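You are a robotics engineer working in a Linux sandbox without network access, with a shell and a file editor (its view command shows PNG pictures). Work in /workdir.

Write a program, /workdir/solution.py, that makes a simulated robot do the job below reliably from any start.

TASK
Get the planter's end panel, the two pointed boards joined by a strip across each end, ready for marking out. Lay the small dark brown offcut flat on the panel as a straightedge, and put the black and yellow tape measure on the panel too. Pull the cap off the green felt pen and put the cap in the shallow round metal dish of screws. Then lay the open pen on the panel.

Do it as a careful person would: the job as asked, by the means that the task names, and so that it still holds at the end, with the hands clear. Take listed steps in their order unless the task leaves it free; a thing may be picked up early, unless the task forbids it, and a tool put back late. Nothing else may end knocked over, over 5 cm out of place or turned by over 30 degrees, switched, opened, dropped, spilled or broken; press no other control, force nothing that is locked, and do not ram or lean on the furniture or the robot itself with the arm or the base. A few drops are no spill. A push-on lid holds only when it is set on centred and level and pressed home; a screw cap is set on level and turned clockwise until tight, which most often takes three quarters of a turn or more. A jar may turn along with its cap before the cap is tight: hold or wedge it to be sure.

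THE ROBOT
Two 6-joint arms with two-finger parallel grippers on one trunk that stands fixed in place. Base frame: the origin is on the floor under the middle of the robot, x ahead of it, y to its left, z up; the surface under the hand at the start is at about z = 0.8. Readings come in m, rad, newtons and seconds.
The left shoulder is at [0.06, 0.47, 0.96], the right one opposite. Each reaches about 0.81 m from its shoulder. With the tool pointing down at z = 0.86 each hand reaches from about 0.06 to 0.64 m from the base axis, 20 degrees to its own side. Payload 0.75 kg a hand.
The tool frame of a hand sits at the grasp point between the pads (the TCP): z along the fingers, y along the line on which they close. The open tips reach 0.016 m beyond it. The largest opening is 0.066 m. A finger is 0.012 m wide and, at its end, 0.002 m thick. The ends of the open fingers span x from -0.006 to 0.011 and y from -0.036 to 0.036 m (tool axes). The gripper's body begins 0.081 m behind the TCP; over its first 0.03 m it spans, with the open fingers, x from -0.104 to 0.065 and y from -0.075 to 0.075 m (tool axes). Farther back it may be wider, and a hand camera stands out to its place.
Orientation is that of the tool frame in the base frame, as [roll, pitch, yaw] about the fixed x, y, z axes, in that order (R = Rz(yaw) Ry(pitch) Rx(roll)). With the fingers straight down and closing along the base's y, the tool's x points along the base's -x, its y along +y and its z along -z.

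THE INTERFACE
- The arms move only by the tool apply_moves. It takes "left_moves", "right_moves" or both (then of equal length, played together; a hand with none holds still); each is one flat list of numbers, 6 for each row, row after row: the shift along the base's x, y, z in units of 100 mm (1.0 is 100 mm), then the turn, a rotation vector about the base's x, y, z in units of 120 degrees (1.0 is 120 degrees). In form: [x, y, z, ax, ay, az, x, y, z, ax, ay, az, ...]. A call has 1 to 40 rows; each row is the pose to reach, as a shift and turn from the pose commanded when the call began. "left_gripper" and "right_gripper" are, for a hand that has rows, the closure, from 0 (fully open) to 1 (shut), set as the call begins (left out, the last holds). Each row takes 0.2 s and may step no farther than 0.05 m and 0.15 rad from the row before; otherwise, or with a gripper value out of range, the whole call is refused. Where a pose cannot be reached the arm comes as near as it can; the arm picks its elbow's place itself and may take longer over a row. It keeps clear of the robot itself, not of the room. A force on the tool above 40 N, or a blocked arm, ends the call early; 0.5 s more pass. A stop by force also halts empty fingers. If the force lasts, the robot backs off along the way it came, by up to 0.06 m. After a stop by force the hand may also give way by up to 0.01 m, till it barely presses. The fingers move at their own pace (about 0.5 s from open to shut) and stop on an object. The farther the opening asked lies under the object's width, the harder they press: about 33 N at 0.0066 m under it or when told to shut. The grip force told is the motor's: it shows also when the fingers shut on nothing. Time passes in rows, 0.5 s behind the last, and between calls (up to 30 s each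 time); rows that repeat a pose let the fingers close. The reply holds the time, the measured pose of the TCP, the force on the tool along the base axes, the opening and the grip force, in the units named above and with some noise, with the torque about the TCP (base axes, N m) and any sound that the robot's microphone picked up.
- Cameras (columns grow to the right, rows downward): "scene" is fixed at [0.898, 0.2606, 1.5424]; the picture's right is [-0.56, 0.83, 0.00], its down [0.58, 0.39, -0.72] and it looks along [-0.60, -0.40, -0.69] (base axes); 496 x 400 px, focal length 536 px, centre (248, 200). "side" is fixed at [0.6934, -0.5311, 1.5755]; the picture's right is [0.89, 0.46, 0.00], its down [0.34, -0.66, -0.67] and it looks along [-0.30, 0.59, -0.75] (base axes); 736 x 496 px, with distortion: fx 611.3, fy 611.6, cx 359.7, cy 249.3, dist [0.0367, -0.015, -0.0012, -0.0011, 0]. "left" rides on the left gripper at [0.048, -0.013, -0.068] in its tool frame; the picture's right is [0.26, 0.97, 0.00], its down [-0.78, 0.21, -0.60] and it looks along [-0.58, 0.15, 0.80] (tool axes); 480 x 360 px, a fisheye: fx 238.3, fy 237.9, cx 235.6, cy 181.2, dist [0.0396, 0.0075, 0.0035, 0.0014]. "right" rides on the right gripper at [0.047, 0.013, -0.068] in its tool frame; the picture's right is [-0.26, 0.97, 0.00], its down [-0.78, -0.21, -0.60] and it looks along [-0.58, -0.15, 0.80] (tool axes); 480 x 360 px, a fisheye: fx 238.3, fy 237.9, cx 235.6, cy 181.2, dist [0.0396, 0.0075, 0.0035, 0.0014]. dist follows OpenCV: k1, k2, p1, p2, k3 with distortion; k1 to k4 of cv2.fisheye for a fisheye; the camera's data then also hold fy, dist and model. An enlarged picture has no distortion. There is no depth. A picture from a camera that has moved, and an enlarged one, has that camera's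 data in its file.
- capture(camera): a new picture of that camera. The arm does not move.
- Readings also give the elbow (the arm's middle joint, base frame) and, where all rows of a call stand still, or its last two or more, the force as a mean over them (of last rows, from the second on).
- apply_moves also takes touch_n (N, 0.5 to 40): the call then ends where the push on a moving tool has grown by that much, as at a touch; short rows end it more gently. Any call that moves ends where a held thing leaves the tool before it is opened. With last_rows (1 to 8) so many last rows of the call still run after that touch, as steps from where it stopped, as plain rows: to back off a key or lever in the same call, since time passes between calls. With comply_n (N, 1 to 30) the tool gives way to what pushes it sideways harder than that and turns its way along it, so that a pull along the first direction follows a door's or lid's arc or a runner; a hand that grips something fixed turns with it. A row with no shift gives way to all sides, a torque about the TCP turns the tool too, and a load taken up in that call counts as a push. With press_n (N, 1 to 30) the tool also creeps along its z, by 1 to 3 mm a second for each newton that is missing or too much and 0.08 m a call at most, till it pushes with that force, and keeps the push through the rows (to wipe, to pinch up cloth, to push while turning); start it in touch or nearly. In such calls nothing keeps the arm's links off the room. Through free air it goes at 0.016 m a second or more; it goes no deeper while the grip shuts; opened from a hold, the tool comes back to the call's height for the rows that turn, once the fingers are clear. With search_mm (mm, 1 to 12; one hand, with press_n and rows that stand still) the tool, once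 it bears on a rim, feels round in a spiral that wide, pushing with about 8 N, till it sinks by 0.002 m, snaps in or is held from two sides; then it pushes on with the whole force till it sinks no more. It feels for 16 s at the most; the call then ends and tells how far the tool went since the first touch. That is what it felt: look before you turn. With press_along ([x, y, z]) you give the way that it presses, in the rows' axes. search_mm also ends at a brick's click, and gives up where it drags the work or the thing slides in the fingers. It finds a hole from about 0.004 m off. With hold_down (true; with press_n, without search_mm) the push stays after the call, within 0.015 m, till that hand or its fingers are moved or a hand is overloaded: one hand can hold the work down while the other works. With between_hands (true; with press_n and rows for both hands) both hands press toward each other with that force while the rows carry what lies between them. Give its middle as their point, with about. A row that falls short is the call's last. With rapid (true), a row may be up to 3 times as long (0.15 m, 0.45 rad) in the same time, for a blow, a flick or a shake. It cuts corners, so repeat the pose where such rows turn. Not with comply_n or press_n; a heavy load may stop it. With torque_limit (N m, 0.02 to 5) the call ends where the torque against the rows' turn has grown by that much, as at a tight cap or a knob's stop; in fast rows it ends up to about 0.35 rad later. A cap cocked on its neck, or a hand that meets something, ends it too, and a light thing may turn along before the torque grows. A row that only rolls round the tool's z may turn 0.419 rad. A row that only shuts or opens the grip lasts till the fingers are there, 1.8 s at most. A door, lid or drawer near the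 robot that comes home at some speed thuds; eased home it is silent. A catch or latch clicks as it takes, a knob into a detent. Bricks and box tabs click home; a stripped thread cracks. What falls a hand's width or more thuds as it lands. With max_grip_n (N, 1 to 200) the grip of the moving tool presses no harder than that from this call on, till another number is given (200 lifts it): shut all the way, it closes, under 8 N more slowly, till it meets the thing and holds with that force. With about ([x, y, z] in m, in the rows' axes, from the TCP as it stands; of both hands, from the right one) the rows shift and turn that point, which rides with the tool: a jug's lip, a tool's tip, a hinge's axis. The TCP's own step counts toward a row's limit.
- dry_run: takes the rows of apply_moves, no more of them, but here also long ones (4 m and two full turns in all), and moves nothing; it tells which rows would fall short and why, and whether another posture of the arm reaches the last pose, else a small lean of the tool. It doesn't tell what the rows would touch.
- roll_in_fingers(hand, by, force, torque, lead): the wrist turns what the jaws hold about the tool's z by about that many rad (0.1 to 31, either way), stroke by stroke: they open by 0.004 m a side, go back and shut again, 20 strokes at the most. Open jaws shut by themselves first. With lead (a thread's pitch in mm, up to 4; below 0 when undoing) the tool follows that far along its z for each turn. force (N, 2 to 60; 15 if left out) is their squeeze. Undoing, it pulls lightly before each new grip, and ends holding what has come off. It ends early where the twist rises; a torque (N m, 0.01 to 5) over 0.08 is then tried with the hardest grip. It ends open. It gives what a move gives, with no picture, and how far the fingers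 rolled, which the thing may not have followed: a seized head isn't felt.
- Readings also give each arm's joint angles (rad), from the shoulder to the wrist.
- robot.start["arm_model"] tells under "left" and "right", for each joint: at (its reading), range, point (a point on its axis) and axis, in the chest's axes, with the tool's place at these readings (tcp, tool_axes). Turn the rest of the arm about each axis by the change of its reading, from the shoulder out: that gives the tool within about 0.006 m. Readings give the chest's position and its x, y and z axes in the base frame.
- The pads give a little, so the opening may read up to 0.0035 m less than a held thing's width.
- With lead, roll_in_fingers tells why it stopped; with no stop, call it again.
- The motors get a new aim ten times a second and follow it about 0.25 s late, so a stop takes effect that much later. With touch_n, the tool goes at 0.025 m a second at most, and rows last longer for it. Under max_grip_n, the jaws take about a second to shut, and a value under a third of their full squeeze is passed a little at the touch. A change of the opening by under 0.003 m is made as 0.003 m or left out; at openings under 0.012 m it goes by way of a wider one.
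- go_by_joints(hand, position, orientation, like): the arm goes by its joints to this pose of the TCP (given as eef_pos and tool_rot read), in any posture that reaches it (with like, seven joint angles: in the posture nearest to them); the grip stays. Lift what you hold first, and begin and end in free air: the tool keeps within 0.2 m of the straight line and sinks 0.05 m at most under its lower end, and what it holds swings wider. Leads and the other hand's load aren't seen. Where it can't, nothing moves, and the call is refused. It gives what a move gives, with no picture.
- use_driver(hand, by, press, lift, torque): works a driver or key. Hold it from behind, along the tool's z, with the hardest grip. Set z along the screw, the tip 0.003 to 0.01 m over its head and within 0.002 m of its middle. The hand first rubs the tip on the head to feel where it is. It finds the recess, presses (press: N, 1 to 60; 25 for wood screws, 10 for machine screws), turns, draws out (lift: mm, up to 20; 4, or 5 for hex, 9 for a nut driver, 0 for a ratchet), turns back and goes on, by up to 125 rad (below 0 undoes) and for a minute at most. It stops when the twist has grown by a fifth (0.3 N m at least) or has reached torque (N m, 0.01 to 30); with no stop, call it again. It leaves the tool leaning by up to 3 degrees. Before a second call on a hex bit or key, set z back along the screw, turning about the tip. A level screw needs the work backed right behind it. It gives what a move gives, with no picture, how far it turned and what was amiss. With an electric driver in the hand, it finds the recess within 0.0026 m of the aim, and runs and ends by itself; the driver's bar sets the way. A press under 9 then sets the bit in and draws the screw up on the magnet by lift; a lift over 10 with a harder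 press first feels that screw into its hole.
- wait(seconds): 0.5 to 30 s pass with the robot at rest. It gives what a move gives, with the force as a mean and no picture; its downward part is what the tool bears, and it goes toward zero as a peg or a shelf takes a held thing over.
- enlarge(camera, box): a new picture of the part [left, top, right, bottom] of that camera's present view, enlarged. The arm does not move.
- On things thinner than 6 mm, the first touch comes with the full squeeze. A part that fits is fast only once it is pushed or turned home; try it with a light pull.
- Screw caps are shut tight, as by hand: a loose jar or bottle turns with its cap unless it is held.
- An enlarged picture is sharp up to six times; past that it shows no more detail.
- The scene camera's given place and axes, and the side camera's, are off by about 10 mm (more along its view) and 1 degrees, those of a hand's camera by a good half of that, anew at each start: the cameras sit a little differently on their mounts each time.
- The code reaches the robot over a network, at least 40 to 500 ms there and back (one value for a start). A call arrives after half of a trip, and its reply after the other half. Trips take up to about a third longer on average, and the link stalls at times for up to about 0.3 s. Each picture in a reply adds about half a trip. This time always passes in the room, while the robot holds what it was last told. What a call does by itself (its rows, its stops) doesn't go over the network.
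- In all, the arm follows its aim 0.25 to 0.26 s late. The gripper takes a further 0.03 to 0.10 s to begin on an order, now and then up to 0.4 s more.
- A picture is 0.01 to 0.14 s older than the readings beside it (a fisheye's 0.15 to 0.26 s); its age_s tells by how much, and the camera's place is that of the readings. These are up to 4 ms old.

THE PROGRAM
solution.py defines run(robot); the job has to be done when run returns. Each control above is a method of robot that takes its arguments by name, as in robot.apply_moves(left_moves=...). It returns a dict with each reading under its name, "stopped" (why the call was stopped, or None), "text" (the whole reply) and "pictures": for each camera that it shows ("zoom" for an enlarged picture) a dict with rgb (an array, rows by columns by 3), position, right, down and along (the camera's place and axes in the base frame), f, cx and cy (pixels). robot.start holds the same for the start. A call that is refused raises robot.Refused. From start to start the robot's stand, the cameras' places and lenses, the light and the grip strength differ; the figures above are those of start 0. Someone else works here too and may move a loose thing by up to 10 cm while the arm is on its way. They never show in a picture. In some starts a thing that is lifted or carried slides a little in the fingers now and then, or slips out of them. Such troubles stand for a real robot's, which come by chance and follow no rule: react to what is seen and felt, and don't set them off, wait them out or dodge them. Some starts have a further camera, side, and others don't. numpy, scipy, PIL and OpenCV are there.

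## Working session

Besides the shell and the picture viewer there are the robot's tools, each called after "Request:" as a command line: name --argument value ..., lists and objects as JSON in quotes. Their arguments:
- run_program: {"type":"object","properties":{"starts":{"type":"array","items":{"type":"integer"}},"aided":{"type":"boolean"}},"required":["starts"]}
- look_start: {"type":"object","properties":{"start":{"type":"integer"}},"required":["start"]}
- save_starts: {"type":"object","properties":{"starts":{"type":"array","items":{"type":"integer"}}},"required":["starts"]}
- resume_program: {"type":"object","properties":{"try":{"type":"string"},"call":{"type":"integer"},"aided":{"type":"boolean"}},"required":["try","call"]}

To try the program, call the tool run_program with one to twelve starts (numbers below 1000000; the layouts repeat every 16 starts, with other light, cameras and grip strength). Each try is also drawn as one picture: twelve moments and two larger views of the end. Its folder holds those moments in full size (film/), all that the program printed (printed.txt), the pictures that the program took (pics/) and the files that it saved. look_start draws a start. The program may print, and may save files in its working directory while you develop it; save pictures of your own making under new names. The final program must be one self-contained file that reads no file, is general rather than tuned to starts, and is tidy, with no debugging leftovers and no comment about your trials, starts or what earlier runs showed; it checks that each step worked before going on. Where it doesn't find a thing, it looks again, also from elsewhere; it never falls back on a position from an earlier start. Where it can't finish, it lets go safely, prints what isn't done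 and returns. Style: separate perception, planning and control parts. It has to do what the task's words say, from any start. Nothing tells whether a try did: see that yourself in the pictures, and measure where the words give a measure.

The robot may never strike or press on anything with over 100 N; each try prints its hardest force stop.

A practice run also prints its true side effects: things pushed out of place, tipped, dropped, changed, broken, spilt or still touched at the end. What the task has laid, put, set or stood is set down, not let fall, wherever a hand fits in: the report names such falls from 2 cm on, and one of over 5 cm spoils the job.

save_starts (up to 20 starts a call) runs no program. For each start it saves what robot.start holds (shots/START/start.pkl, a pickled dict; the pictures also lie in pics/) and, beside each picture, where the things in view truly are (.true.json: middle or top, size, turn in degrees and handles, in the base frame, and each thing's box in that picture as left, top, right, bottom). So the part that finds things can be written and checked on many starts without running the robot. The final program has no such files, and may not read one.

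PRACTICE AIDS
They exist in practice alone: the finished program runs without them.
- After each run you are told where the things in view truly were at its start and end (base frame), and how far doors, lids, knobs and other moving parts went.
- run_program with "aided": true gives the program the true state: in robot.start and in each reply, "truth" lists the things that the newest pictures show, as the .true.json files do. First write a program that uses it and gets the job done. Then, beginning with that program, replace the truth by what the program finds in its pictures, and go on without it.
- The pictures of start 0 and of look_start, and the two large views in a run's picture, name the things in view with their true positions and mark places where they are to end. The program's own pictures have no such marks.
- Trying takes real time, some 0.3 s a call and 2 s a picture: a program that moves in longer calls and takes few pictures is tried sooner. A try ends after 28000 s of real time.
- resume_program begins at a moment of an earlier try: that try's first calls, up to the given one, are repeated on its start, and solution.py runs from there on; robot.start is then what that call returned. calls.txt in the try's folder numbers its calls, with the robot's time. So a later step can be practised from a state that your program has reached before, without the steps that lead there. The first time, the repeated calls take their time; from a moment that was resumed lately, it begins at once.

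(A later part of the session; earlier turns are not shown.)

Request:
run_program --starts '[0,1,5]'

```text
start 0: the program ran to its end; ended at 86 s after 80 calls; force stops 0; side effects: none; picture: runs/004_start0/film.png
truly, at the start (base frame, m): dark offcut middle [0.5, 0.1, 0.81], turned -90.0 degrees; planter end panel middle [0.52, -0.07, 0.819], turned 0.0 degrees; tape measure middle [0.44, -0.25, 0.827], turned 0.0 degrees; felt pen middle [0.32, 0.142, 0.804], turned -91.0 degrees; tape lock middle [0.478, -0.25, 0.833], slid to -0.0 (shut 0.0, open 0.008); tape hook middle [0.45, -0.25, 0.806], slid to -0.0 (shut 0.0, open 0.056); pen cap middle [0.261, 0.142, 0.805], turned -91.0 degrees; wood screw middle [0.455, 0.249, 0.807], turned -12.0 degrees; wood screw middle [0.474, 0.249, 0.807], turned -12.0 degrees; wood screw middle [0.467, 0.251, 0.807], turned 168.0 degrees; screw dish middle [0.48, 0.25, 0.808], turned -90.0 degrees; wood screw middle [0.493, 0.249, 0.807], turned -12.0 degrees; wood screw middle [0.486, 0.251, 0.807], turned 168.0 degrees; wood chip middle [0.628, -0.222, 0.801], turned -30.0 degrees; wood screw middle [0.505, 0.251, 0.807], turned 168.0 degrees; brown screw box left flap middle [0.648, 0.164, 0.91], turned to 6.0 degrees (shut 0.0, open 110.0)
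truly, at the end (base frame, m): dark offcut middle [0.5, 0.1, 0.81], turned -90.0 degrees; planter end panel middle [0.52, -0.07, 0.819], turned 0.0 degrees; tape measure middle [0.44, -0.25, 0.827], turned 0.0 degrees; felt pen middle [0.32, 0.142, 0.804], turned -91.0 degrees; tape hook middle [0.45, -0.25, 0.806], slid to -0.0 (shut 0.0, open 0.056); tape lock middle [0.478, -0.25, 0.833], slid to -0.0 (shut 0.0, open 0.008); pen cap middle [0.261, 0.142, 0.805], turned -91.0 degrees; wood chip middle [0.628, -0.222, 0.801], turned -30.0 degrees; wood screw middle [0.467, 0.251, 0.807], turned 168.0 degrees; wood screw middle [0.455, 0.249, 0.807], turned -12.0 degrees; wood screw middle [0.486, 0.251, 0.807], turned 168.0 degrees; screw dish middle [0.48, 0.25, 0.808], turned -90.0 degrees; wood screw middle [0.474, 0.249, 0.807], turned -12.0 degrees; wood screw middle [0.505, 0.251, 0.807], turned 168.0 degrees; wood screw middle [0.493, 0.249, 0.807], turned -12.0 degrees; wood chip middle [0.619, 0.367, 0.801], turned 25.0 degrees
truly, parts that move: tape lock slides from 0 (shut) to 8 (open) mm: -0 at the start, -0 to -0 on the way, -0 at the end; tape hook slides from 0 (shut) to 56 (open) mm: -0 at the start, -0 to -0 on the way, -0 at the end; brown screw box left flap turns from 0 (shut) to 110 (open) degrees: 6 at the start, 6 to 6 on the way, 6 at the end; brown screw box lock tab turns from -89 (shut) to 110 (open) degrees: 22 at the start, 22 to 22 on the way, 22 at the end; brown screw box lid turns from 0 (shut) to 170 (open) degrees: 177.2 at the start, 177.2 to 177.2 on the way, 177.2 at the end
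right [0.33, -0.45, 1.05] err [3.1 1.7 2.1] [ 0.2  0.2 -0.2] None
left [0.33, 0.5, 1.05] err [ 3.   0.  -2.6] [-0.8  1.3  0. ] None
left [0.4, 0.25, 1.0] err [ 0.3 -1.7 -0.4] [ 0.1 -0.5 -0. ] None
left [0.42, 0.14, 0.95] err [-0.3 -0.7  1.2] [-0.   0.1  0.2] None
left [0.5, 0.27, 0.92] err [ 0.8 -1.2 -0.8] [-0.2 -0.1  0. ] None
left [0.5, 0.15, 0.87] err [-0.5 -1.5 -0.5] [ 0.   0.2 -0.3] None
left [0.45, 0.0, 0.92] err [-0.1 -1.8 -8.9] [0.6 0.3 0.4] None
left [0.4, 0.12, 0.9] err [0.6 2.9 1. ] [-0.3  0.3 -0. ] None
left [0.4, 0.12, 0.9] err [-0.9  0.6 -0.6] [ 0.4 -0.  -0.2] None
left [0.33, 0.19, 0.86] err [-0.8 -0.3 -0.1] [ 0.1 -0.  -0. ] None
left [0.33, 0.19, 0.86] err [-0.5 -1.1  1.4] [-0.2 -0.5 -0.5] None
left [0.36, 0.2, 0.9] err [ 2.3 -1.5  3.4] [-0.1 -0.2  0.5] None
left [0.36, 0.25, 0.9] err [-0.5 -0.5 -0.8] [-0.   0.  -0.2] None
left [0.36, 0.25, 0.9] err [ 0.9  1.2 -0.4] [-0.  -0.1  0.3] None
left [0.36, 0.25, 0.9] err [0.  1.4 0.2] [ 0.   0.1 -0.1] None
left [0.36, 0.25, 0.9] err [-0.6 -0.6  1.1] [ 0.1 -0.  -0.1] None
left [0.33, 0.5, 1.05] err [ 3.4 -3.7  3.7] [-1.6  0.1  0.3] None
right [0.4, -0.25, 1.0] err [ 0.8  0.8 -0.7] [-0.  -0.3  0.1] None
right [0.46, -0.22, 0.9] err [ 0.   0.4 -1.2] [-0.1 -0.1  0.2] None
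right [0.46, -0.22, 0.9] err [-0.1  0.9  0.3] [ 0.1 -0.2  0.1] None
right [0.48, -0.06, 0.92] err [ 0.2 -1.  -0.1] [-0.   0.3 -0.1] None
right [0.36, 0.04, 0.92] err [0.5 0.2 0.1] [ 0.  -0.1  0.1] None
right [0.36, -0.05, 0.92] err [ 1.   1.3 -2.2] [ 0.  -0.1  0.3] None
right [0.36, -0.15, 0.92] err [ -3.3  28.4 -12.3] [ -2.8   1.7 -45.6] None
right [0.4, -0.3, 0.9] err [-43.4 178.3   8.1] [  -3.4   -1.7 -135. ] None
right [0.4, -0.3, 0.9] err [-45.  178.5   8.5] [  -3.2   -2.4 -134.4] None
right [0.4, -0.3, 0.9] err [-45.9 178.6   8.5] [  -3.1   -2.5 -134.4] None
right [0.4, -0.3, 0.9] err [-47.6 177.8   8.5] [  -2.9   -3.3 -133.7] None
['stopped', 'text', 'taken', 'pictures']

start 1: the program ran to its end; ended at 87 s after 80 calls; force stops 0; side effects: none; picture: runs/004_start1/film.png
truly, at the start (base frame, m): dark offcut middle [0.55, 0.15, 0.81], turned -90.0 degrees; planter end panel middle [0.57, -0.02, 0.819], turned 0.0 degrees; tape measure middle [0.49, -0.2, 0.827], turned 0.0 degrees; felt pen middle [0.37, 0.192, 0.804], turned -91.0 degrees; tape lock middle [0.528, -0.2, 0.833], slid to -0.0 (shut 0.0, open 0.008); tape hook middle [0.5, -0.2, 0.806], slid to -0.0 (shut 0.0, open 0.056); pen cap middle [0.311, 0.192, 0.805], turned -91.0 degrees
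truly, at the end (base frame, m): dark offcut middle [0.55, 0.15, 0.81], turned -90.0 degrees; planter end panel middle [0.57, -0.02, 0.819], turned 0.0 degrees; tape measure middle [0.49, -0.2, 0.827], turned 0.0 degrees; felt pen middle [0.37, 0.192, 0.804], turned -91.0 degrees; tape hook middle [0.5, -0.2, 0.806], slid to -0.0 (shut 0.0, open 0.056); tape lock middle [0.528, -0.2, 0.833], slid to -0.0 (shut 0.0, open 0.008); pen cap middle [0.311, 0.192, 0.805], turned -91.0 degrees; wood screw middle [0.517, 0.301, 0.807], turned 168.0 degrees; wood screw middle [0.505, 0.299, 0.807], turned -12.0 degrees; wood screw middle [0.536, 0.301, 0.807], turned 168.0 degrees; wood screw middle [0.524, 0.299, 0.807], turned -12.0 degrees; screw dish middle [0.53, 0.3, 0.808], turned -90.0 degrees; wood screw middle [0.555, 0.301, 0.807], turned 168.0 degrees; wood screw middle [0.543, 0.299, 0.807], turned -12.0 degrees; wood chip middle [0.669, 0.417, 0.801], turned 25.0 degrees
truly, parts that move: tape lock slides from 0 (shut) to 8 (open) mm: -0 at the start, -0 to -0 on the way, -0 at the end; tape hook slides from 0 (shut) to 56 (open) mm: -0 at the start, -0 to -0 on the way, -0 at the end; brown screw box left flap turns from 0 (shut) to 110 (open) degrees: 6 at the start, 6 to 6 on the way, 6 at the end; brown screw box lock tab turns from -89 (shut) to 110 (open) degrees: 22 at the start, 22 to 22 on the way, 22 at the end; brown screw box lid turns from 0 (shut) to 170 (open) degrees: 177.2 at the start, 177.2 to 177.2 on the way, 177.2 at the end
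right [0.33, -0.45, 1.05] err [ 3.7 -0.3  3.6] [ 0.7  0.5 -0.2] None
left [0.33, 0.5, 1.05] err [1.9 0.8 0.7] [0.4 0.7 0.1] None
left [0.4, 0.25, 1.0] err [ 1.3 -0.4  1.4] [-0.1 -0.4  0.1] None
left [0.42, 0.14, 0.95] err [ 1.4 -0.1 -0.2] [0.  0.1 0.3] None
left [0.5, 0.27, 0.92] err [-0.4 -1.   0.2] [-0.1  0.2 -0.2] None
left [0.5, 0.15, 0.87] err [-1.2  1.4 -4.3] [0.  0.8 0. ] None
left [0.45, 0.0, 0.92] err [ 0.1 -3.6 -4.4] [ 0.2 -0.2 -0.3] None
left [0.4, 0.12, 0.9] err [-0.1  1.7  0.1] [ 0.1  0.4 -0.1] None
left [0.4, 0.12, 0.9] err [-0.9  0.  -1.3] [0.2 0.2 0. ] None
left [0.33, 0.19, 0.86] err [-0.3 -0.6  0.9] [0.2 0.  0.2] None
left [0.33, 0.19, 0.86] err [ 0.7 -0.5  1.4] [-0.1 -0.4 -0.4] None
left [0.36, 0.2, 0.9] err [0.4 0.4 1.3] [ 0.  -0.1  0.5] None
left [0.36, 0.25, 0.9] err [0.  0.3 0.1] [-0.   0.1 -0.3] None
left [0.36, 0.25, 0.9] err [-0.2  0.6  0.1] [-0.   0.1 -0.1] None
left [0.36, 0.25, 0.9] err [ 0.   0.5 -0.7] [-0.1 -0.1  0.2] None
left [0.36, 0.25, 0.9] err [-0.9  0.7  1.4] [ 0.2  0.2 -0.3] None
left [0.33, 0.5, 1.05] err [ 5.5 -3.8  1.3] [-1.3  0.5  0.4] None
right [0.4, -0.25, 1.0] err [1.4 0.7 0.1] [-0.  -0.1  0. ] None
right [0.46, -0.22, 0.9] err [ 3.2  1.9 -1.2] [ 0.2 -0.4  0.2] None
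right [0.46, -0.22, 0.9] err [-1.1 -0.9  0.4] [0. 0. 0.] None
right [0.48, -0.06, 0.92] err [0.4 0.2 0.9] [ 0.2 -0.1  0. ] None
right [0.36, 0.04, 0.92] err [0.4 1.3 1.6] [0.2 0.2 0.4] None
right [0.36, -0.05, 0.92] err [-0.3 -1.1 -1.9] [-0.2 -0.1  0.3] None
right [0.36, -0.15, 0.92] err [ -3.1  30.  -13. ] [ -3.3   0.9 -45. ] None
right [0.4, -0.3, 0.9] err [-43.5 179.6   7.3] [  -3.6   -2.5 -134.7] None
right [0.4, -0.3, 0.9] err [-45.2 180.1   6.6] [  -3.3   -3.  -134.3] None
right [0.4, -0.3, 0.9] err [-46.1 179.7   7.1] [  -3.2   -3.1 -134. ] None
right [0.4, -0.3, 0.9] err [-47.2 179.5   6.7] [  -3.    -3.6 -133.6] None
['stopped', 'text', 'taken', 'pictures']

start 5: the program ran to its end; ended at 110 s after 80 calls; force stops 0; side effects: none; picture: runs/004_start5/film.png
truly, at the start (base frame, m): dark offcut middle [0.5, 0.15, 0.81], turned -90.0 degrees; planter end panel middle [0.52, -0.02, 0.819], turned 0.0 degrees; tape measure middle [0.44, -0.2, 0.827], turned 0.0 degrees; felt pen middle [0.32, 0.192, 0.804], turned -91.0 degrees; tape lock middle [0.478, -0.2, 0.833], slid to -0.0 (shut 0.0, open 0.008); pen cap middle [0.261, 0.192, 0.805], turned -91.0 degrees; tape hook middle [0.45, -0.2, 0.806], slid to -0.0 (shut 0.0, open 0.056); wood screw middle [0.455, 0.299, 0.807], turned -12.0 degrees; wood screw middle [0.474, 0.299, 0.807], turned -12.0 degrees; wood screw middle [0.467, 0.301, 0.807], turned 168.0 degrees; screw dish middle [0.48, 0.3, 0.808], turned -90.0 degrees; wood screw middle [0.493, 0.299, 0.807], turned -12.0 degrees; wood screw middle [0.486, 0.301, 0.807], turned 168.0 degrees; wood screw middle [0.505, 0.301, 0.807], turned 168.0 degrees; brown screw box left flap middle [0.648, 0.214, 0.91],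 turned to 6.0 degrees (shut 0.0, open 110.0); wood chip middle [0.628, -0.172, 0.801], turned -30.0 degrees
truly, at the end (base frame, m): dark offcut middle [0.5, 0.15, 0.81], turned -90.0 degrees; planter end panel middle [0.52, -0.02, 0.819], turned 0.0 degrees; tape measure middle [0.44, -0.2, 0.827], turned 0.0 degrees; felt pen middle [0.32, 0.192, 0.804], turned -91.0 degrees; tape hook middle [0.45, -0.2, 0.806], slid to -0.0 (shut 0.0, open 0.056); tape lock middle [0.478, -0.2, 0.833], slid to -0.0 (shut 0.0, open 0.008); wood chip middle [0.628, -0.172, 0.801], turned -30.0 degrees; wood screw middle [0.467, 0.301, 0.807], turned 168.0 degrees; wood screw middle [0.455, 0.299, 0.807], turned -12.0 degrees; wood screw middle [0.486, 0.301, 0.807], turned 168.0 degrees; wood screw middle [0.474, 0.299, 0.807], turned -12.0 degrees; screw dish middle [0.48, 0.3, 0.808], turned -90.0 degrees; pen cap middle [0.261, 0.192, 0.805], turned -91.0 degrees; wood screw middle [0.505, 0.301, 0.807], turned 168.0 degrees; wood screw middle [0.493, 0.299, 0.807], turned -12.0 degrees; brown screw box left flap middle [0.648, 0.214, 0.91], turned to 6.0 degrees (shut 0.0, open 110.0)
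truly, parts that move: tape lock slides from 0 (shut) to 8 (open) mm: -0 at the start, -0 to -0 on the way, -0 at the end; tape hook slides from 0 (shut) to 56 (open) mm: -0 at the start, -0 to -0 on the way, -0 at the end; brown screw box left flap turns from 0 (shut) to 110 (open) degrees: 6 at the start, 6 to 6 on the way, 6 at the end; brown screw box lock tab turns from -89 (shut) to 110 (open) degrees: 22 at the start, 22 to 22 on the way, 22 at the end; brown screw box lid turns from 0 (shut) to 170 (open) degrees: 177.2 at the start, 177.2 to 177.2 on the way, 177.2 at the end
right [0.33, -0.45, 1.05] err [ 1.4  2.5 -1.7] [ 0.7  1.  -0.1] None
left [0.33, 0.5, 1.05] err [-1.2 -0.5  2.9] [-0.9  0.1  0.3] None
left [0.4, 0.25, 1.0] err [-0.1  1.2 -0.8] [ 0.4  0.1 -0.3] None
left [0.42, 0.14, 0.95] err [ 0.3 -2.  -0.6] [-0.   0.1  0.1] None
left [0.5, 0.27, 0.92] err [ 1.6 -0.1  0.4] [-0.4 -0.1  0.1] None
left [0.5, 0.15, 0.87] err [ 0.   0.7 -3.5] [-0.1  0.6 -0. ] None
left [0.45, 0.0, 0.92] err [ 0.3 -1.2 -6.8] [0.6 0.1 0.1] None
left [0.4, 0.12, 0.9] err [-0.4  1.   3.5] [-0.2  0.1 -0.3] None
left [0.4, 0.12, 0.9] err [0.1 0.2 0.6] [ 0.2  0.  -0.1] None
left [0.33, 0.19, 0.86] err [-0.8 -0.7  0.7] [ 0.2 -0.2  0.1] None
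left [0.33, 0.19, 0.86] err [-0.2 -0.7  0.9] [-0.1 -0.1 -0.3] None
left [0.36, 0.2, 0.9] err [ 0.8 -0.4  3.4] [ 0.2 -0.3  0.4] None
left [0.36, 0.25, 0.9] err [ 0.4  1.2 -0.7] [0.1 0.1 0. ] None
left [0.36, 0.25, 0.9] err [-1.2 -0.1  0.1] [-0.2 -0.1 -0.1] None
left [0.36, 0.25, 0.9] err [-0.5  1.1  1.5] [-0.1 -0.   0.1] None
left [0.36, 0.25, 0.9] err [ 1.8 -1.4  3.8] [-0.4 -0.5  0. ] None
left [0.33, 0.5, 1.05] err [ 3.1 -7.1 -7. ] [-0.6  1.2  0.1] None
right [0.4, -0.25, 1.0] err [0.6 1.  1.2] [-0.1 -0.5  0.1] None
right [0.46, -0.22, 0.9] err [1.8 2.  0. ] [0.2 0.1 0. ] None
right [0.46, -0.22, 0.9] err [ 1.6  0.6 -1.5] [-0.2 -0.1  0.2] None
right [0.48, -0.06, 0.92] err [-0.2  0.1 -0.5] [-0.1  0.2  0. ] None
right [0.36, 0.04, 0.92] err [ 0.   0.5 -4.8] [-0.1  0.6  0.1] None
right [0.36, -0.05, 0.92] err [0.4 0.7 2.8] [ 0.1 -0.2  0.4] None
right [0.36, -0.15, 0.92] err [ -3.2  25.3 -15.9] [ -2.8   1.3 -45.8] None
right [0.4, -0.3, 0.9] err [-45.  174.7   4.5] [  -3.4   -1.5 -135.4] None
right [0.4, -0.3, 0.9] err [-45.5 174.1   5.4] [  -3.1   -1.8 -135. ] None
right [0.4, -0.3, 0.9] err [-46.5 174.5   5.8] [  -2.6   -2.7 -134.4] None
right [0.4, -0.3, 0.9] err [-47.9 174.8   5.2] [  -2.5   -3.  -134.2] None
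['stopped', 'text', 'taken', 'pictures']
```

```bash
cd /workdir && ls runs/004_start0 && cat > dev/mont.py <<'E'
import cv2,numpy as np
def mont(ims,cols,path,size=None,rgb=True,labels=None):
    ims=[np.dstack([i]*3) if i.ndim==2 else i for i in ims]
    ims=[np.clip(i,0,255).astype(np.uint8) for i in ims]
    if size: ims=[cv2.resize(i,size,interpolation=cv2.INTER_AREA) for i in ims]
    H=max(i.shape[0] for i in ims); W=max(i.shape[1] for i in ims)
    ims=[np.ascontiguousarray(np.pad(i,((0,H-i.shape[0]),(0,W-i.shape[1]),(0,0)))) for i in ims]
    if labels:
        for i,l in zip(ims,labels): cv2.putText(i,str(l),(3,14),0,0.5,(255,0,255),1,cv2.LINE_AA)
    while len(ims)%cols: ims.append(np.zeros_like(ims[0]))
    m=np.vstack([np.hstack(ims[r:r+cols]) for r in range(0,len(ims),cols)])
    cv2.imwrite(path,m[...,::-1] if rgb else m)
E
python3 - <<'E'
import pickle,sys
sys.path.insert(0,'dev')
from mont import *
L=pickle.load(open('runs/004_start1/log.pkl','rb'))['log']
ids=[2,3,4,5,6,7,9,10,11,13,14,16,17,18,19,20]
mont([L[i]['pic']['rgb'] for i in ids],4,'pics/a.png',(400,300),labels=ids)
E
```

```text
calls.txt
film
film.png
log.pkl
pics
printed.txt
solution.py
```

View /workdir/pics/a.png

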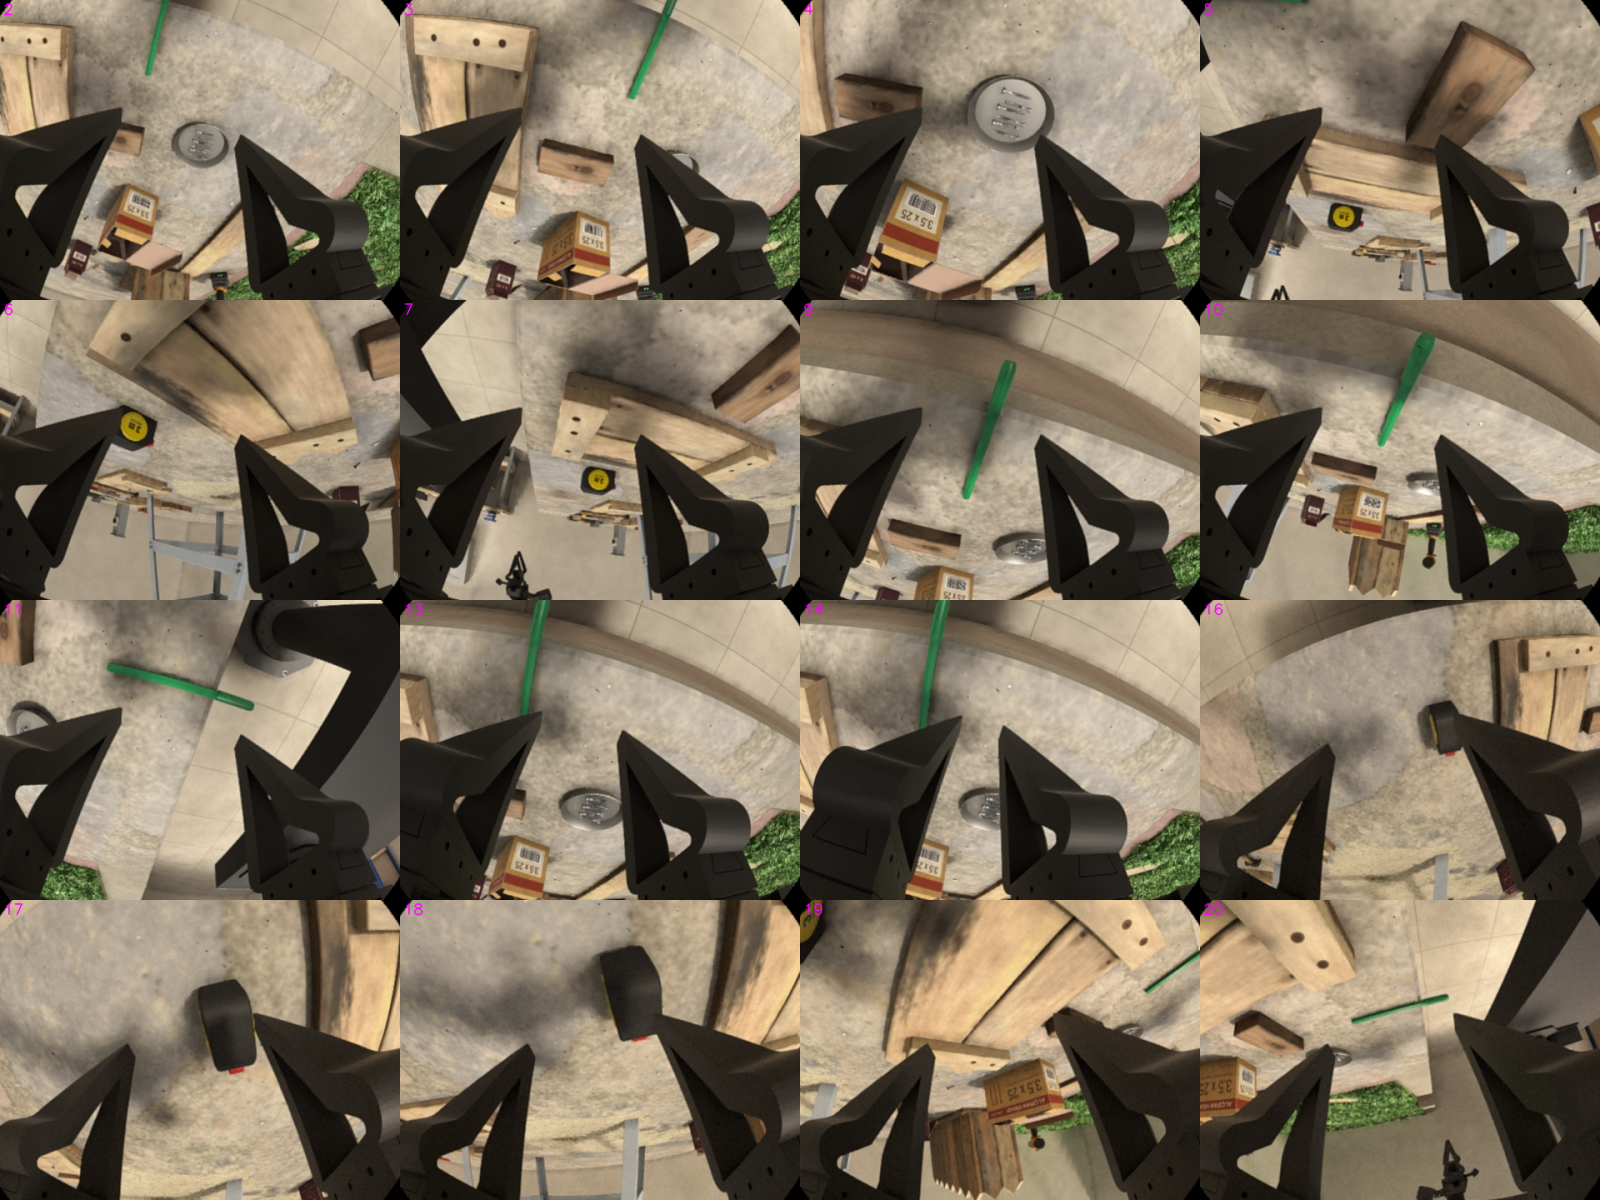

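```bash
cd /workdir && cat > dev/cam.py <<'E'
import numpy as np, cv2, pickle, json, glob
from scipy.spatial.transform import Rotation as Rot
from scipy.optimize import least_squares
TOP=0.8
class View:
    def __init__(s,p):
        s.rgb=np.asarray(p['rgb']); s.h,s.w=s.rgb.shape[:2]
        s.c=np.array(p['position'],float)
        s.R=Rot.from_matrix(np.array([p['right'],p['down'],p['along']],float).T).as_matrix()
        s.c0,s.R0=s.c.copy(),s.R.copy()
        s.f=np.array([p['f'],p.get('fy',p['f'])]); s.pp=np.array([p['cx'],p['cy']])-0.5
        s.model=p.get('model'); s.k=np.array(p.get('dist',np.zeros(5)),float)
    def lens(s,q):
        if s.model=='fisheye':
            r=np.hypot(q[...,0],q[...,1])+1e-12; t=np.arctan2(r,q[...,2]); t2=t*t
            d=t*(1+t2*(s.k[0]+t2*(s.k[1]+t2*(s.k[2]+t2*s.k[3]))))
            return q[...,:2]*(d/r)[...,None]*s.f+s.pp
        z=np.maximum(q[...,2],1e-3); x=q[...,0]/z; y=q[...,1]/z; r2=np.minimum(x*x+y*y,1.5)
        k=s.k; g=1+r2*(k[0]+r2*(k[1]+r2*k[4]))
        return np.stack([x*g+2*k[2]*x*y+k[3]*(r2+2*x*x),y*g+k[2]*(r2+2*y*y)+2*k[3]*x*y],-1)*s.f+s.pp
    def project(s,X): return s.lens((np.asarray(X,float)-s.c)@s.R)
    def rays_cam(s,uv):
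        uv=np.asarray(uv,float).reshape(-1,1,2); K=np.array([[s.f[0],0,s.pp[0]],[0,s.f[1],s.pp[1]],[0,0,1]])
        n=(cv2.fisheye.undistortPoints(uv,K,s.k) if s.model=='fisheye' else cv2.undistortPoints(uv,K,s.k))[:,0]
        d=np.c_[n,np.ones(len(n))]; return d/np.linalg.norm(d,axis=1,keepdims=True)
    def on_plane(s,uv,z):
        d=s.rays_cam(uv)@s.R.T
        return s.c+d*((z-s.c[2])/d[:,2])[:,None]
    def ortho(s,box,res,z=TOP,img=None):
        xs=np.arange(box[0],box[1],res); ys=np.arange(box[2],box[3],res)
        X=np.stack(list(np.meshgrid(xs,ys,indexing='ij'))+[np.full((len(xs),len(ys)),z)],-1)
        uv=s.project(X).astype(np.float32)
        ok=(uv[...,0]>2)&(uv[...,0]<s.w-3)&(uv[...,1]>2)&(uv[...,1]<s.h-3)
        d=X-s.c; dist=np.linalg.norm(d,axis=-1); foot=dist/s.f[0]*dist/np.abs(d[...,2])
        return cv2.remap(s.rgb if img is None else img,uv[...,0],uv[...,1],cv2.INTER_LINEAR),ok,foot
def truth(s):
    T={}
    for f in glob.glob(f'/workdir/shots/{s}/pics/*.true.json'):
        for t in json.load(open(f))['things']: T[t['name']]=t
    return T
E
cat > dev/t1.py <<'E'
from cam import *; from mont import mont
ims=[]
for s in (0,1,4,5,9,13):
    st=pickle.load(open(f'/workdir/shots/{s}/start.pkl','rb')); o=np.array(truth(s)['dark offcut']['centre'])-[0.5,0.1,0]
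    v=View(st['pictures']['scene'])
    im,ok,_=v.ortho([0.15+o[0],0.85+o[0],-0.45+o[1],0.5+o[1]],0.0015); ims.append(im)
mont(ims,3,'/workdir/pics/a.png')
E
cd dev && python3 t1.py
```

```text
(no output)
```

View /workdir/pics/a.png

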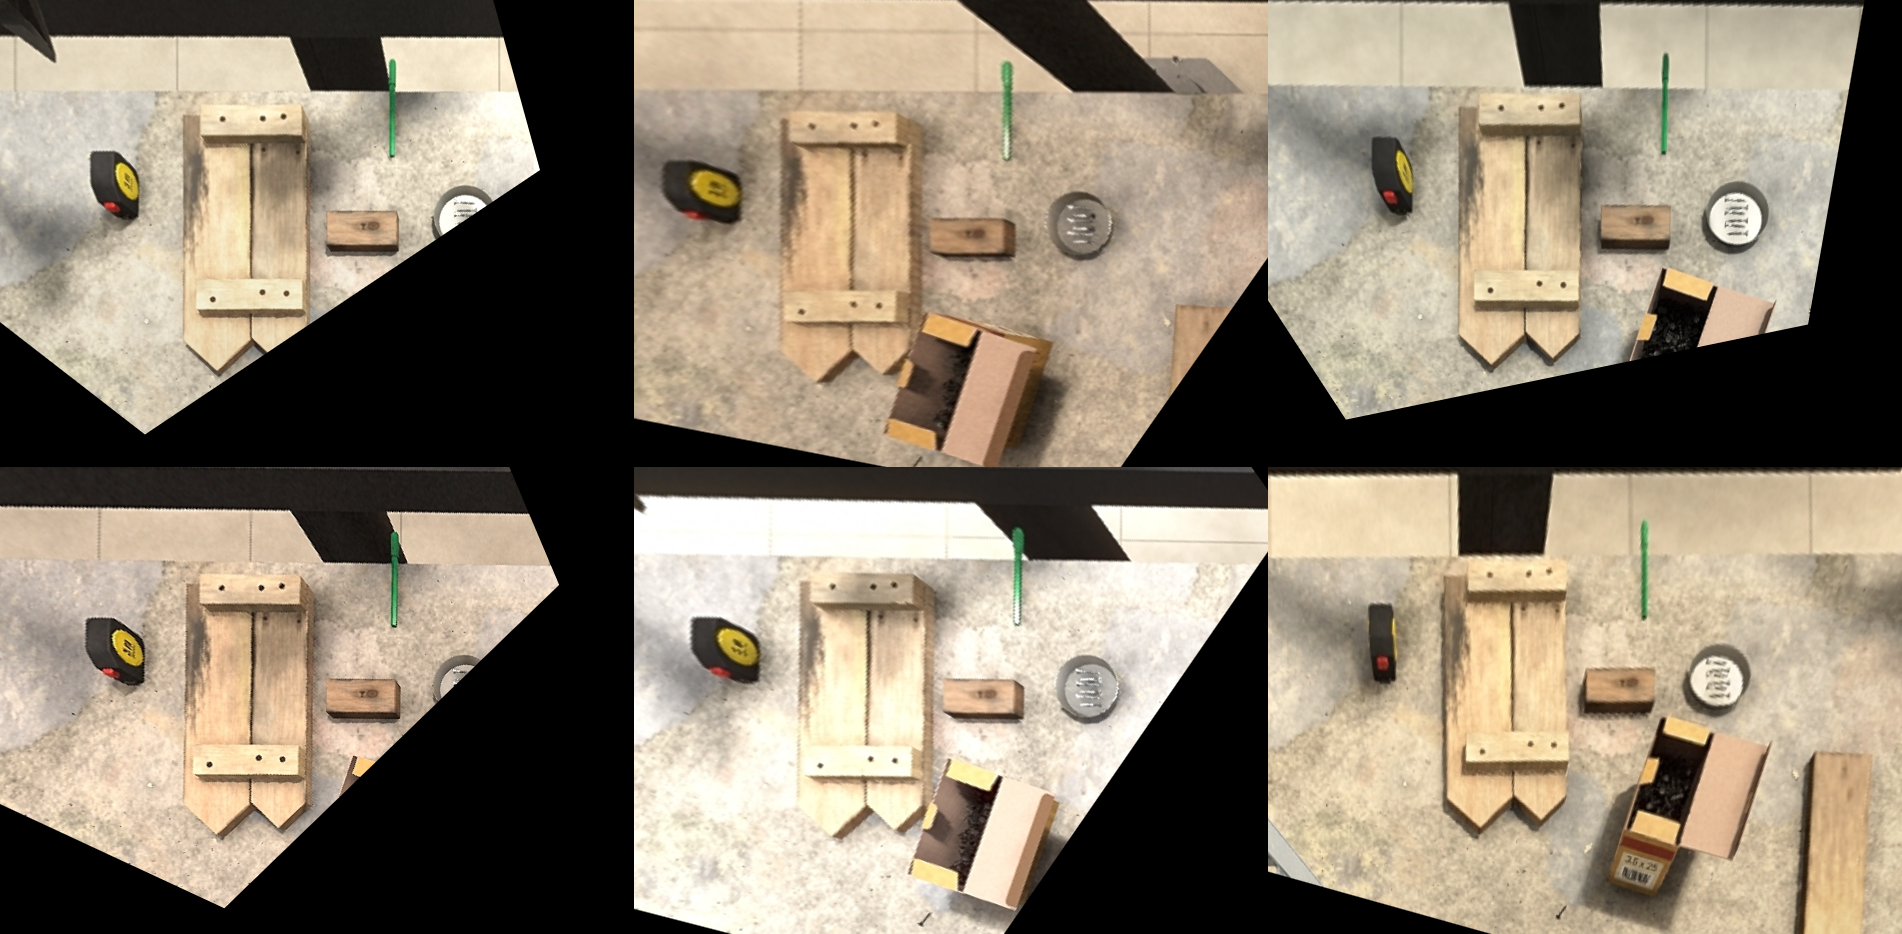

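```bash
cd /workdir/dev && cat > gmap.py <<'E'
from cam import *
BOX=np.array([0.28,0.90,-0.55,0.60]); RES=0.0015
def offs(s):
    return np.array([[0,0,0],[.05,.05,0],[0,.05,0]][int(s)%16%3],float)
def band(v,o,box=BOX,res=RES,things=True):
    im,ok,foot=v.ortho(box+[o[0],o[0],o[1],o[1]],res/2)
    sz=(im.shape[1]//2,im.shape[0]//2)
    im=cv2.resize(im[:sz[1]*2,:sz[0]*2].astype(np.float32),sz,interpolation=cv2.INTER_AREA); ok=ok[:sz[1]*2:2,:sz[0]*2:2]&(foot[:sz[1]*2:2,:sz[0]*2:2]<0.005)
    L=np.log(im+8); g=L.mean(-1)
    ok=ok&(im.max(-1)>60)
    if ok.sum()<100: return np.zeros(g.shape,np.float32),ok
    a=L[...,0]-L[...,1]; b=L[...,1]-L[...,2]
    ok&=(np.abs(a-np.median(a[ok]))<0.07)&(np.abs(b-np.median(b[ok]))<0.12)&(g>np.median(g[ok])-0.75)
    ok=cv2.morphologyEx(ok.astype(np.uint8),cv2.MORPH_CLOSE,np.ones((3,3)))
    ok=cv2.erode(ok,np.ones((5,5)))>0
    m=ok.astype(np.float32)
    def G(x,s): return cv2.GaussianBlur(x*m,(0,0),s)/(cv2.GaussianBlur(m,(0,0),s)+1e-4)
    d=G(g,0.0016/res)-G(g,0.007/res)
    d=d/np.sqrt(G(d*d,0.012/res)+0.008**2)
    return (d*m).astype(np.float32),ok
def match(A,okA,B,okB,rad,half=16,step=14,thr=0.35):
    out=[]; H,W=A.shape
    Bp=np.pad(B,rad)
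    for i in range(half,H-half,step):
        for j in range(half,W-half,step):
            if okA[i-half:i+half+1,j-half:j+half+1].mean()<0.75: continue
            c=cv2.matchTemplate(Bp[i-half:i+half+1+2*rad,j-half:j+half+1+2*rad],A[i-half:i+half+1,j-half:j+half+1],cv2.TM_CCORR)/(2*half+1)**2
            _,mx,_,(x,y)=cv2.minMaxLoc(c)
            if mx<thr or min(x,y)==0 or max(x,y)==2*rad: continue
            dx=0.5*(c[y,x-1]-c[y,x+1])/(c[y,x-1]-2*mx+c[y,x+1]); dy=0.5*(c[y-1,x]-c[y+1,x])/(c[y-1,x]-2*mx+c[y+1,x])
            out.append((i,j,i+y+dy-rad,j+x+dx-rad,mx))
    return np.array(out).reshape(-1,5)
def world(ij,o): return np.c_[BOX[0]+o[0]+(ij[:,0]+0.25)*RES,BOX[2]+o[1]+(ij[:,1]+0.25)*RES,np.full(len(ij),TOP)]
def register(v,o,M,okM,rads=(25,8,4),sp=0.02,sr=0.08):
    n=0;rms=9
    for rad in rads:
        A,ok=band(v,o); m=match(A,ok,M,okM,rad,step=10 if v.model=='fisheye' else 14,half=12 if v.model=='fisheye' else 16,thr=0.3)
        if len(m)<6: return 0,9
        P=world(m[:,:2],o); Q=world(m[:,2:4],o); D=(P-v.c)@v.R
        keep=np.ones(len(P),bool)
        if rad>10:
            _,inl=cv2.findHomography(P[:,:2],Q[:,:2],cv2.RANSAC,0.003,maxIters=4000)
            if inl is None: return 0,9
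            keep=inl[:,0]>0
        def res(x,keep):
            d=D[keep]@(Rot.from_rotvec(x[3:]).as_matrix()@v.R0).T; c=v.c0+x[:3]
            X=c+d*((TOP-c[2])/d[:,2])[:,None]
            return np.r_[((X-Q[keep])[:,:2]/0.001).ravel(),x[:3]/sp,x[3:]/sr]
        x=np.r_[v.c-v.c0,Rot.from_matrix(v.R@v.R0.T).as_rotvec()]
        x=least_squares(res,x,args=(keep,),loss='soft_l1' if rad>10 else 'cauchy',x_scale=[1,1,1,3,3,3]).x
        e=np.linalg.norm(res(x,np.ones(len(P),bool))[:-6].reshape(-1,2),axis=1); n=(e<1.5).sum(); rms=np.median(e)
        v.c=v.c0+x[:3]; v.R=Rot.from_rotvec(x[3:]).as_matrix()@v.R0
    return n,rms
if __name__=='__main__':
    V=[]
    for s in range(16):
        st=pickle.load(open(f'/workdir/shots/{s}/start.pkl','rb')); o=offs(s)
        assert np.allclose(o[:2],np.array(truth(s)['dark offcut']['centre'])[:2]-[0.5,0.1])
        for c in('side','scene'): V.append((View(st['pictures'][c]),o,s,c))
    def bandm(v,o):
        A,ok=band(v,o)
        X=world(np.indices(A.shape).reshape(2,-1).T,o); uv=v.project(X).reshape(*A.shape,2)
        m=np.zeros((v.h,v.w),np.uint8)
        for c,sz in(([.52,-.07],[.39,.2,.04]),([.5,.1],[.06,.11,.022]),([.44,-.25],[.09,.045,.056]),([.48,.25],[.1,.1,.016]),([.72,.17],[.2,.24,.12]),([.31,.142],[.16,.02,.01])):
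            P=np.array([[c[0]+a*sz[0]/2,c[1]+b*sz[1]/2,TOP+h*sz[2]] for a in(-1,1) for b in(-1,1) for h in(0,1)])+o
            cv2.fillConvexPoly(m,cv2.convexHull(v.project(P).astype(np.int32)),1)
        ok=ok&(cv2.remap(m,uv[...,0].astype(np.float32),uv[...,1].astype(np.float32),cv2.INTER_NEAREST)==0)&(X[:,0].reshape(A.shape)-o[0]>0.295)
        return A*ok,ok
    M,okM=bandm(*V[22][:2])
    for it in range(6):
        S=0;N=0;log=[]
        for v,o,s,c in V:
            n,r=register(v,o,M,okM,(25,6) if it<2 else (5,),sp=0.03,sr=0.05); log.append((int(n),round(r,1)))
        good=[x for x,l in zip(V,log) if l[0]>30]
        # gauge: homography that best returns the views to their given poses, on average
        G=world(np.indices((8,8)).reshape(2,-1).T*[50,80]+[20,80],np.zeros(3)); src=[];dst=[]
        for v,o,s,c in good:
            d=(G+o-v.c)@v.R@v.R0.T; X=v.c0+d*((TOP-v.c0[2])/d[:,2])[:,None]-o; src.append(G[:,:2]); dst.append(X[:,:2])
        Hm,_=cv2.findHomography(np.vstack(src),np.vstack(dst),0) if it<2 else (np.eye(3),0)
        for v,o,s,c in good:
            if it<2:
                Q=np.c_[cv2.perspectiveTransform(G[None,:,:2].copy(),Hm)[0],G[:,2]]+o; D=(G+o-v.c)@v.R
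                def res(x):
                    d=D@(Rot.from_rotvec(x[3:]).as_matrix()@v.R0).T; cc=v.c0+x[:3]
                    return (cc+d*((TOP-cc[2])/d[:,2])[:,None]-Q)[:,:2].ravel()
                x=least_squares(res,np.zeros(6)).x; v.c=v.c0+x[:3]; v.R=Rot.from_rotvec(x[3:]).as_matrix()@v.R0
            A,ok=bandm(v,o); S=S+A; N=N+ok
        okM=N>0; M=(S/np.maximum(N,1)).astype(np.float32); M/=np.sqrt(cv2.GaussianBlur(M*M,(0,0),8)/(cv2.GaussianBlur(okM.astype(np.float32),(0,0),8)+1e-3)+0.05)
        print(it,log[:12],len(good))
    pickle.dump((M,okM,[(v.c,v.R,s,c) for v,o,s,c in V]),open('map0.pkl','wb'))
    cv2.imwrite('/workdir/pics/a.png',np.clip(128+50*M,0,255))
    print(np.round(np.std([v.c-v.c0 for v,*_ in V],0)*1000,1),np.round(np.mean([v.c-v.c0 for v,*_ in V],0)*1000,1),np.round(np.std([Rot.from_matrix(v.R@v.R0.T).as_rotvec(degrees=True) for v,*_ in V],0),2))
E
time python3 gmap.py
```

```text
0 [(266, np.float64(0.4)), (360, np.float64(0.2)), (380, np.float64(0.2)), (212, np.float64(0.3)), (365, np.float64(0.3)), (300, np.float64(0.4)), (393, np.float64(0.2)), (423, np.float64(0.4)), (446, np.float64(0.2)), (400, np.float64(0.2)), (406, np.float64(0.3)), (364, np.float64(0.2))] 32
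1 [(547, np.float64(0.2)), (375, np.float64(0.1)), (565, np.float64(0.2)), (376, np.float64(0.2)), (536, np.float64(0.2)), (397, np.float64(0.2)), (615, np.float64(0.2)), (591, np.float64(0.2)), (668, np.float64(0.2)), (440, np.float64(0.1)), (560, np.float64(0.2)), (399, np.float64(0.2))] 32
2 [(545, np.float64(0.2)), (376, np.float64(0.1)), (566, np.float64(0.2)), (376, np.float64(0.2)), (537, np.float64(0.2)), (397, np.float64(0.2)), (614, np.float64(0.2)), (592, np.float64(0.2)), (668, np.float64(0.2)), (440, np.float64(0.1)), (561, np.float64(0.2)), (398, np.float64(0.2))] 32
3 [(547, np.float64(0.2)), (376, np.float64(0.1)), (564, np.float64(0.2)), (376, np.float64(0.2)), (538, np.float64(0.2)), (395, np.float64(0.2)), (615, np.float64(0.2)), (594, np.float64(0.2)), (670, np.float64(0.2)), (440, np.float64(0.1)), (560, np.float64(0.2)), (399, np.float64(0.1))] 32
4 [(547, np.float64(0.2)), (376, np.float64(0.1)), (566, np.float64(0.2)), (376, np.float64(0.2)), (538, np.float64(0.2)), (398, np.float64(0.2)), (615, np.float64(0.2)), (593, np.float64(0.2)), (668, np.float64(0.2)), (440, np.float64(0.1)), (560, np.float64(0.2)), (399, np.float64(0.1))] 32
5 [(547, np.float64(0.2)), (376, np.float64(0.1)), (568, np.float64(0.2)), (376, np.float64(0.2)), (539, np.float64(0.2)), (400, np.float64(0.2)), (615, np.float64(0.2)), (593, np.float64(0.2)), (670, np.float64(0.2)), (440, np.float64(0.1)), (560, np.float64(0.2)), (399, np.float64(0.1))] 32
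[7.7 6.4 9.6] [ 0.3 -2.8  1. ] [0.55 0.51 0.47][ WARN:0@103.407] global loadsave.cpp:1063 imwrite_ Unsupported depth image for selected encoder is fallbacked to CV_8U.

real	1m43.666s
user	1m53.839s
sys	0m9.504s
```

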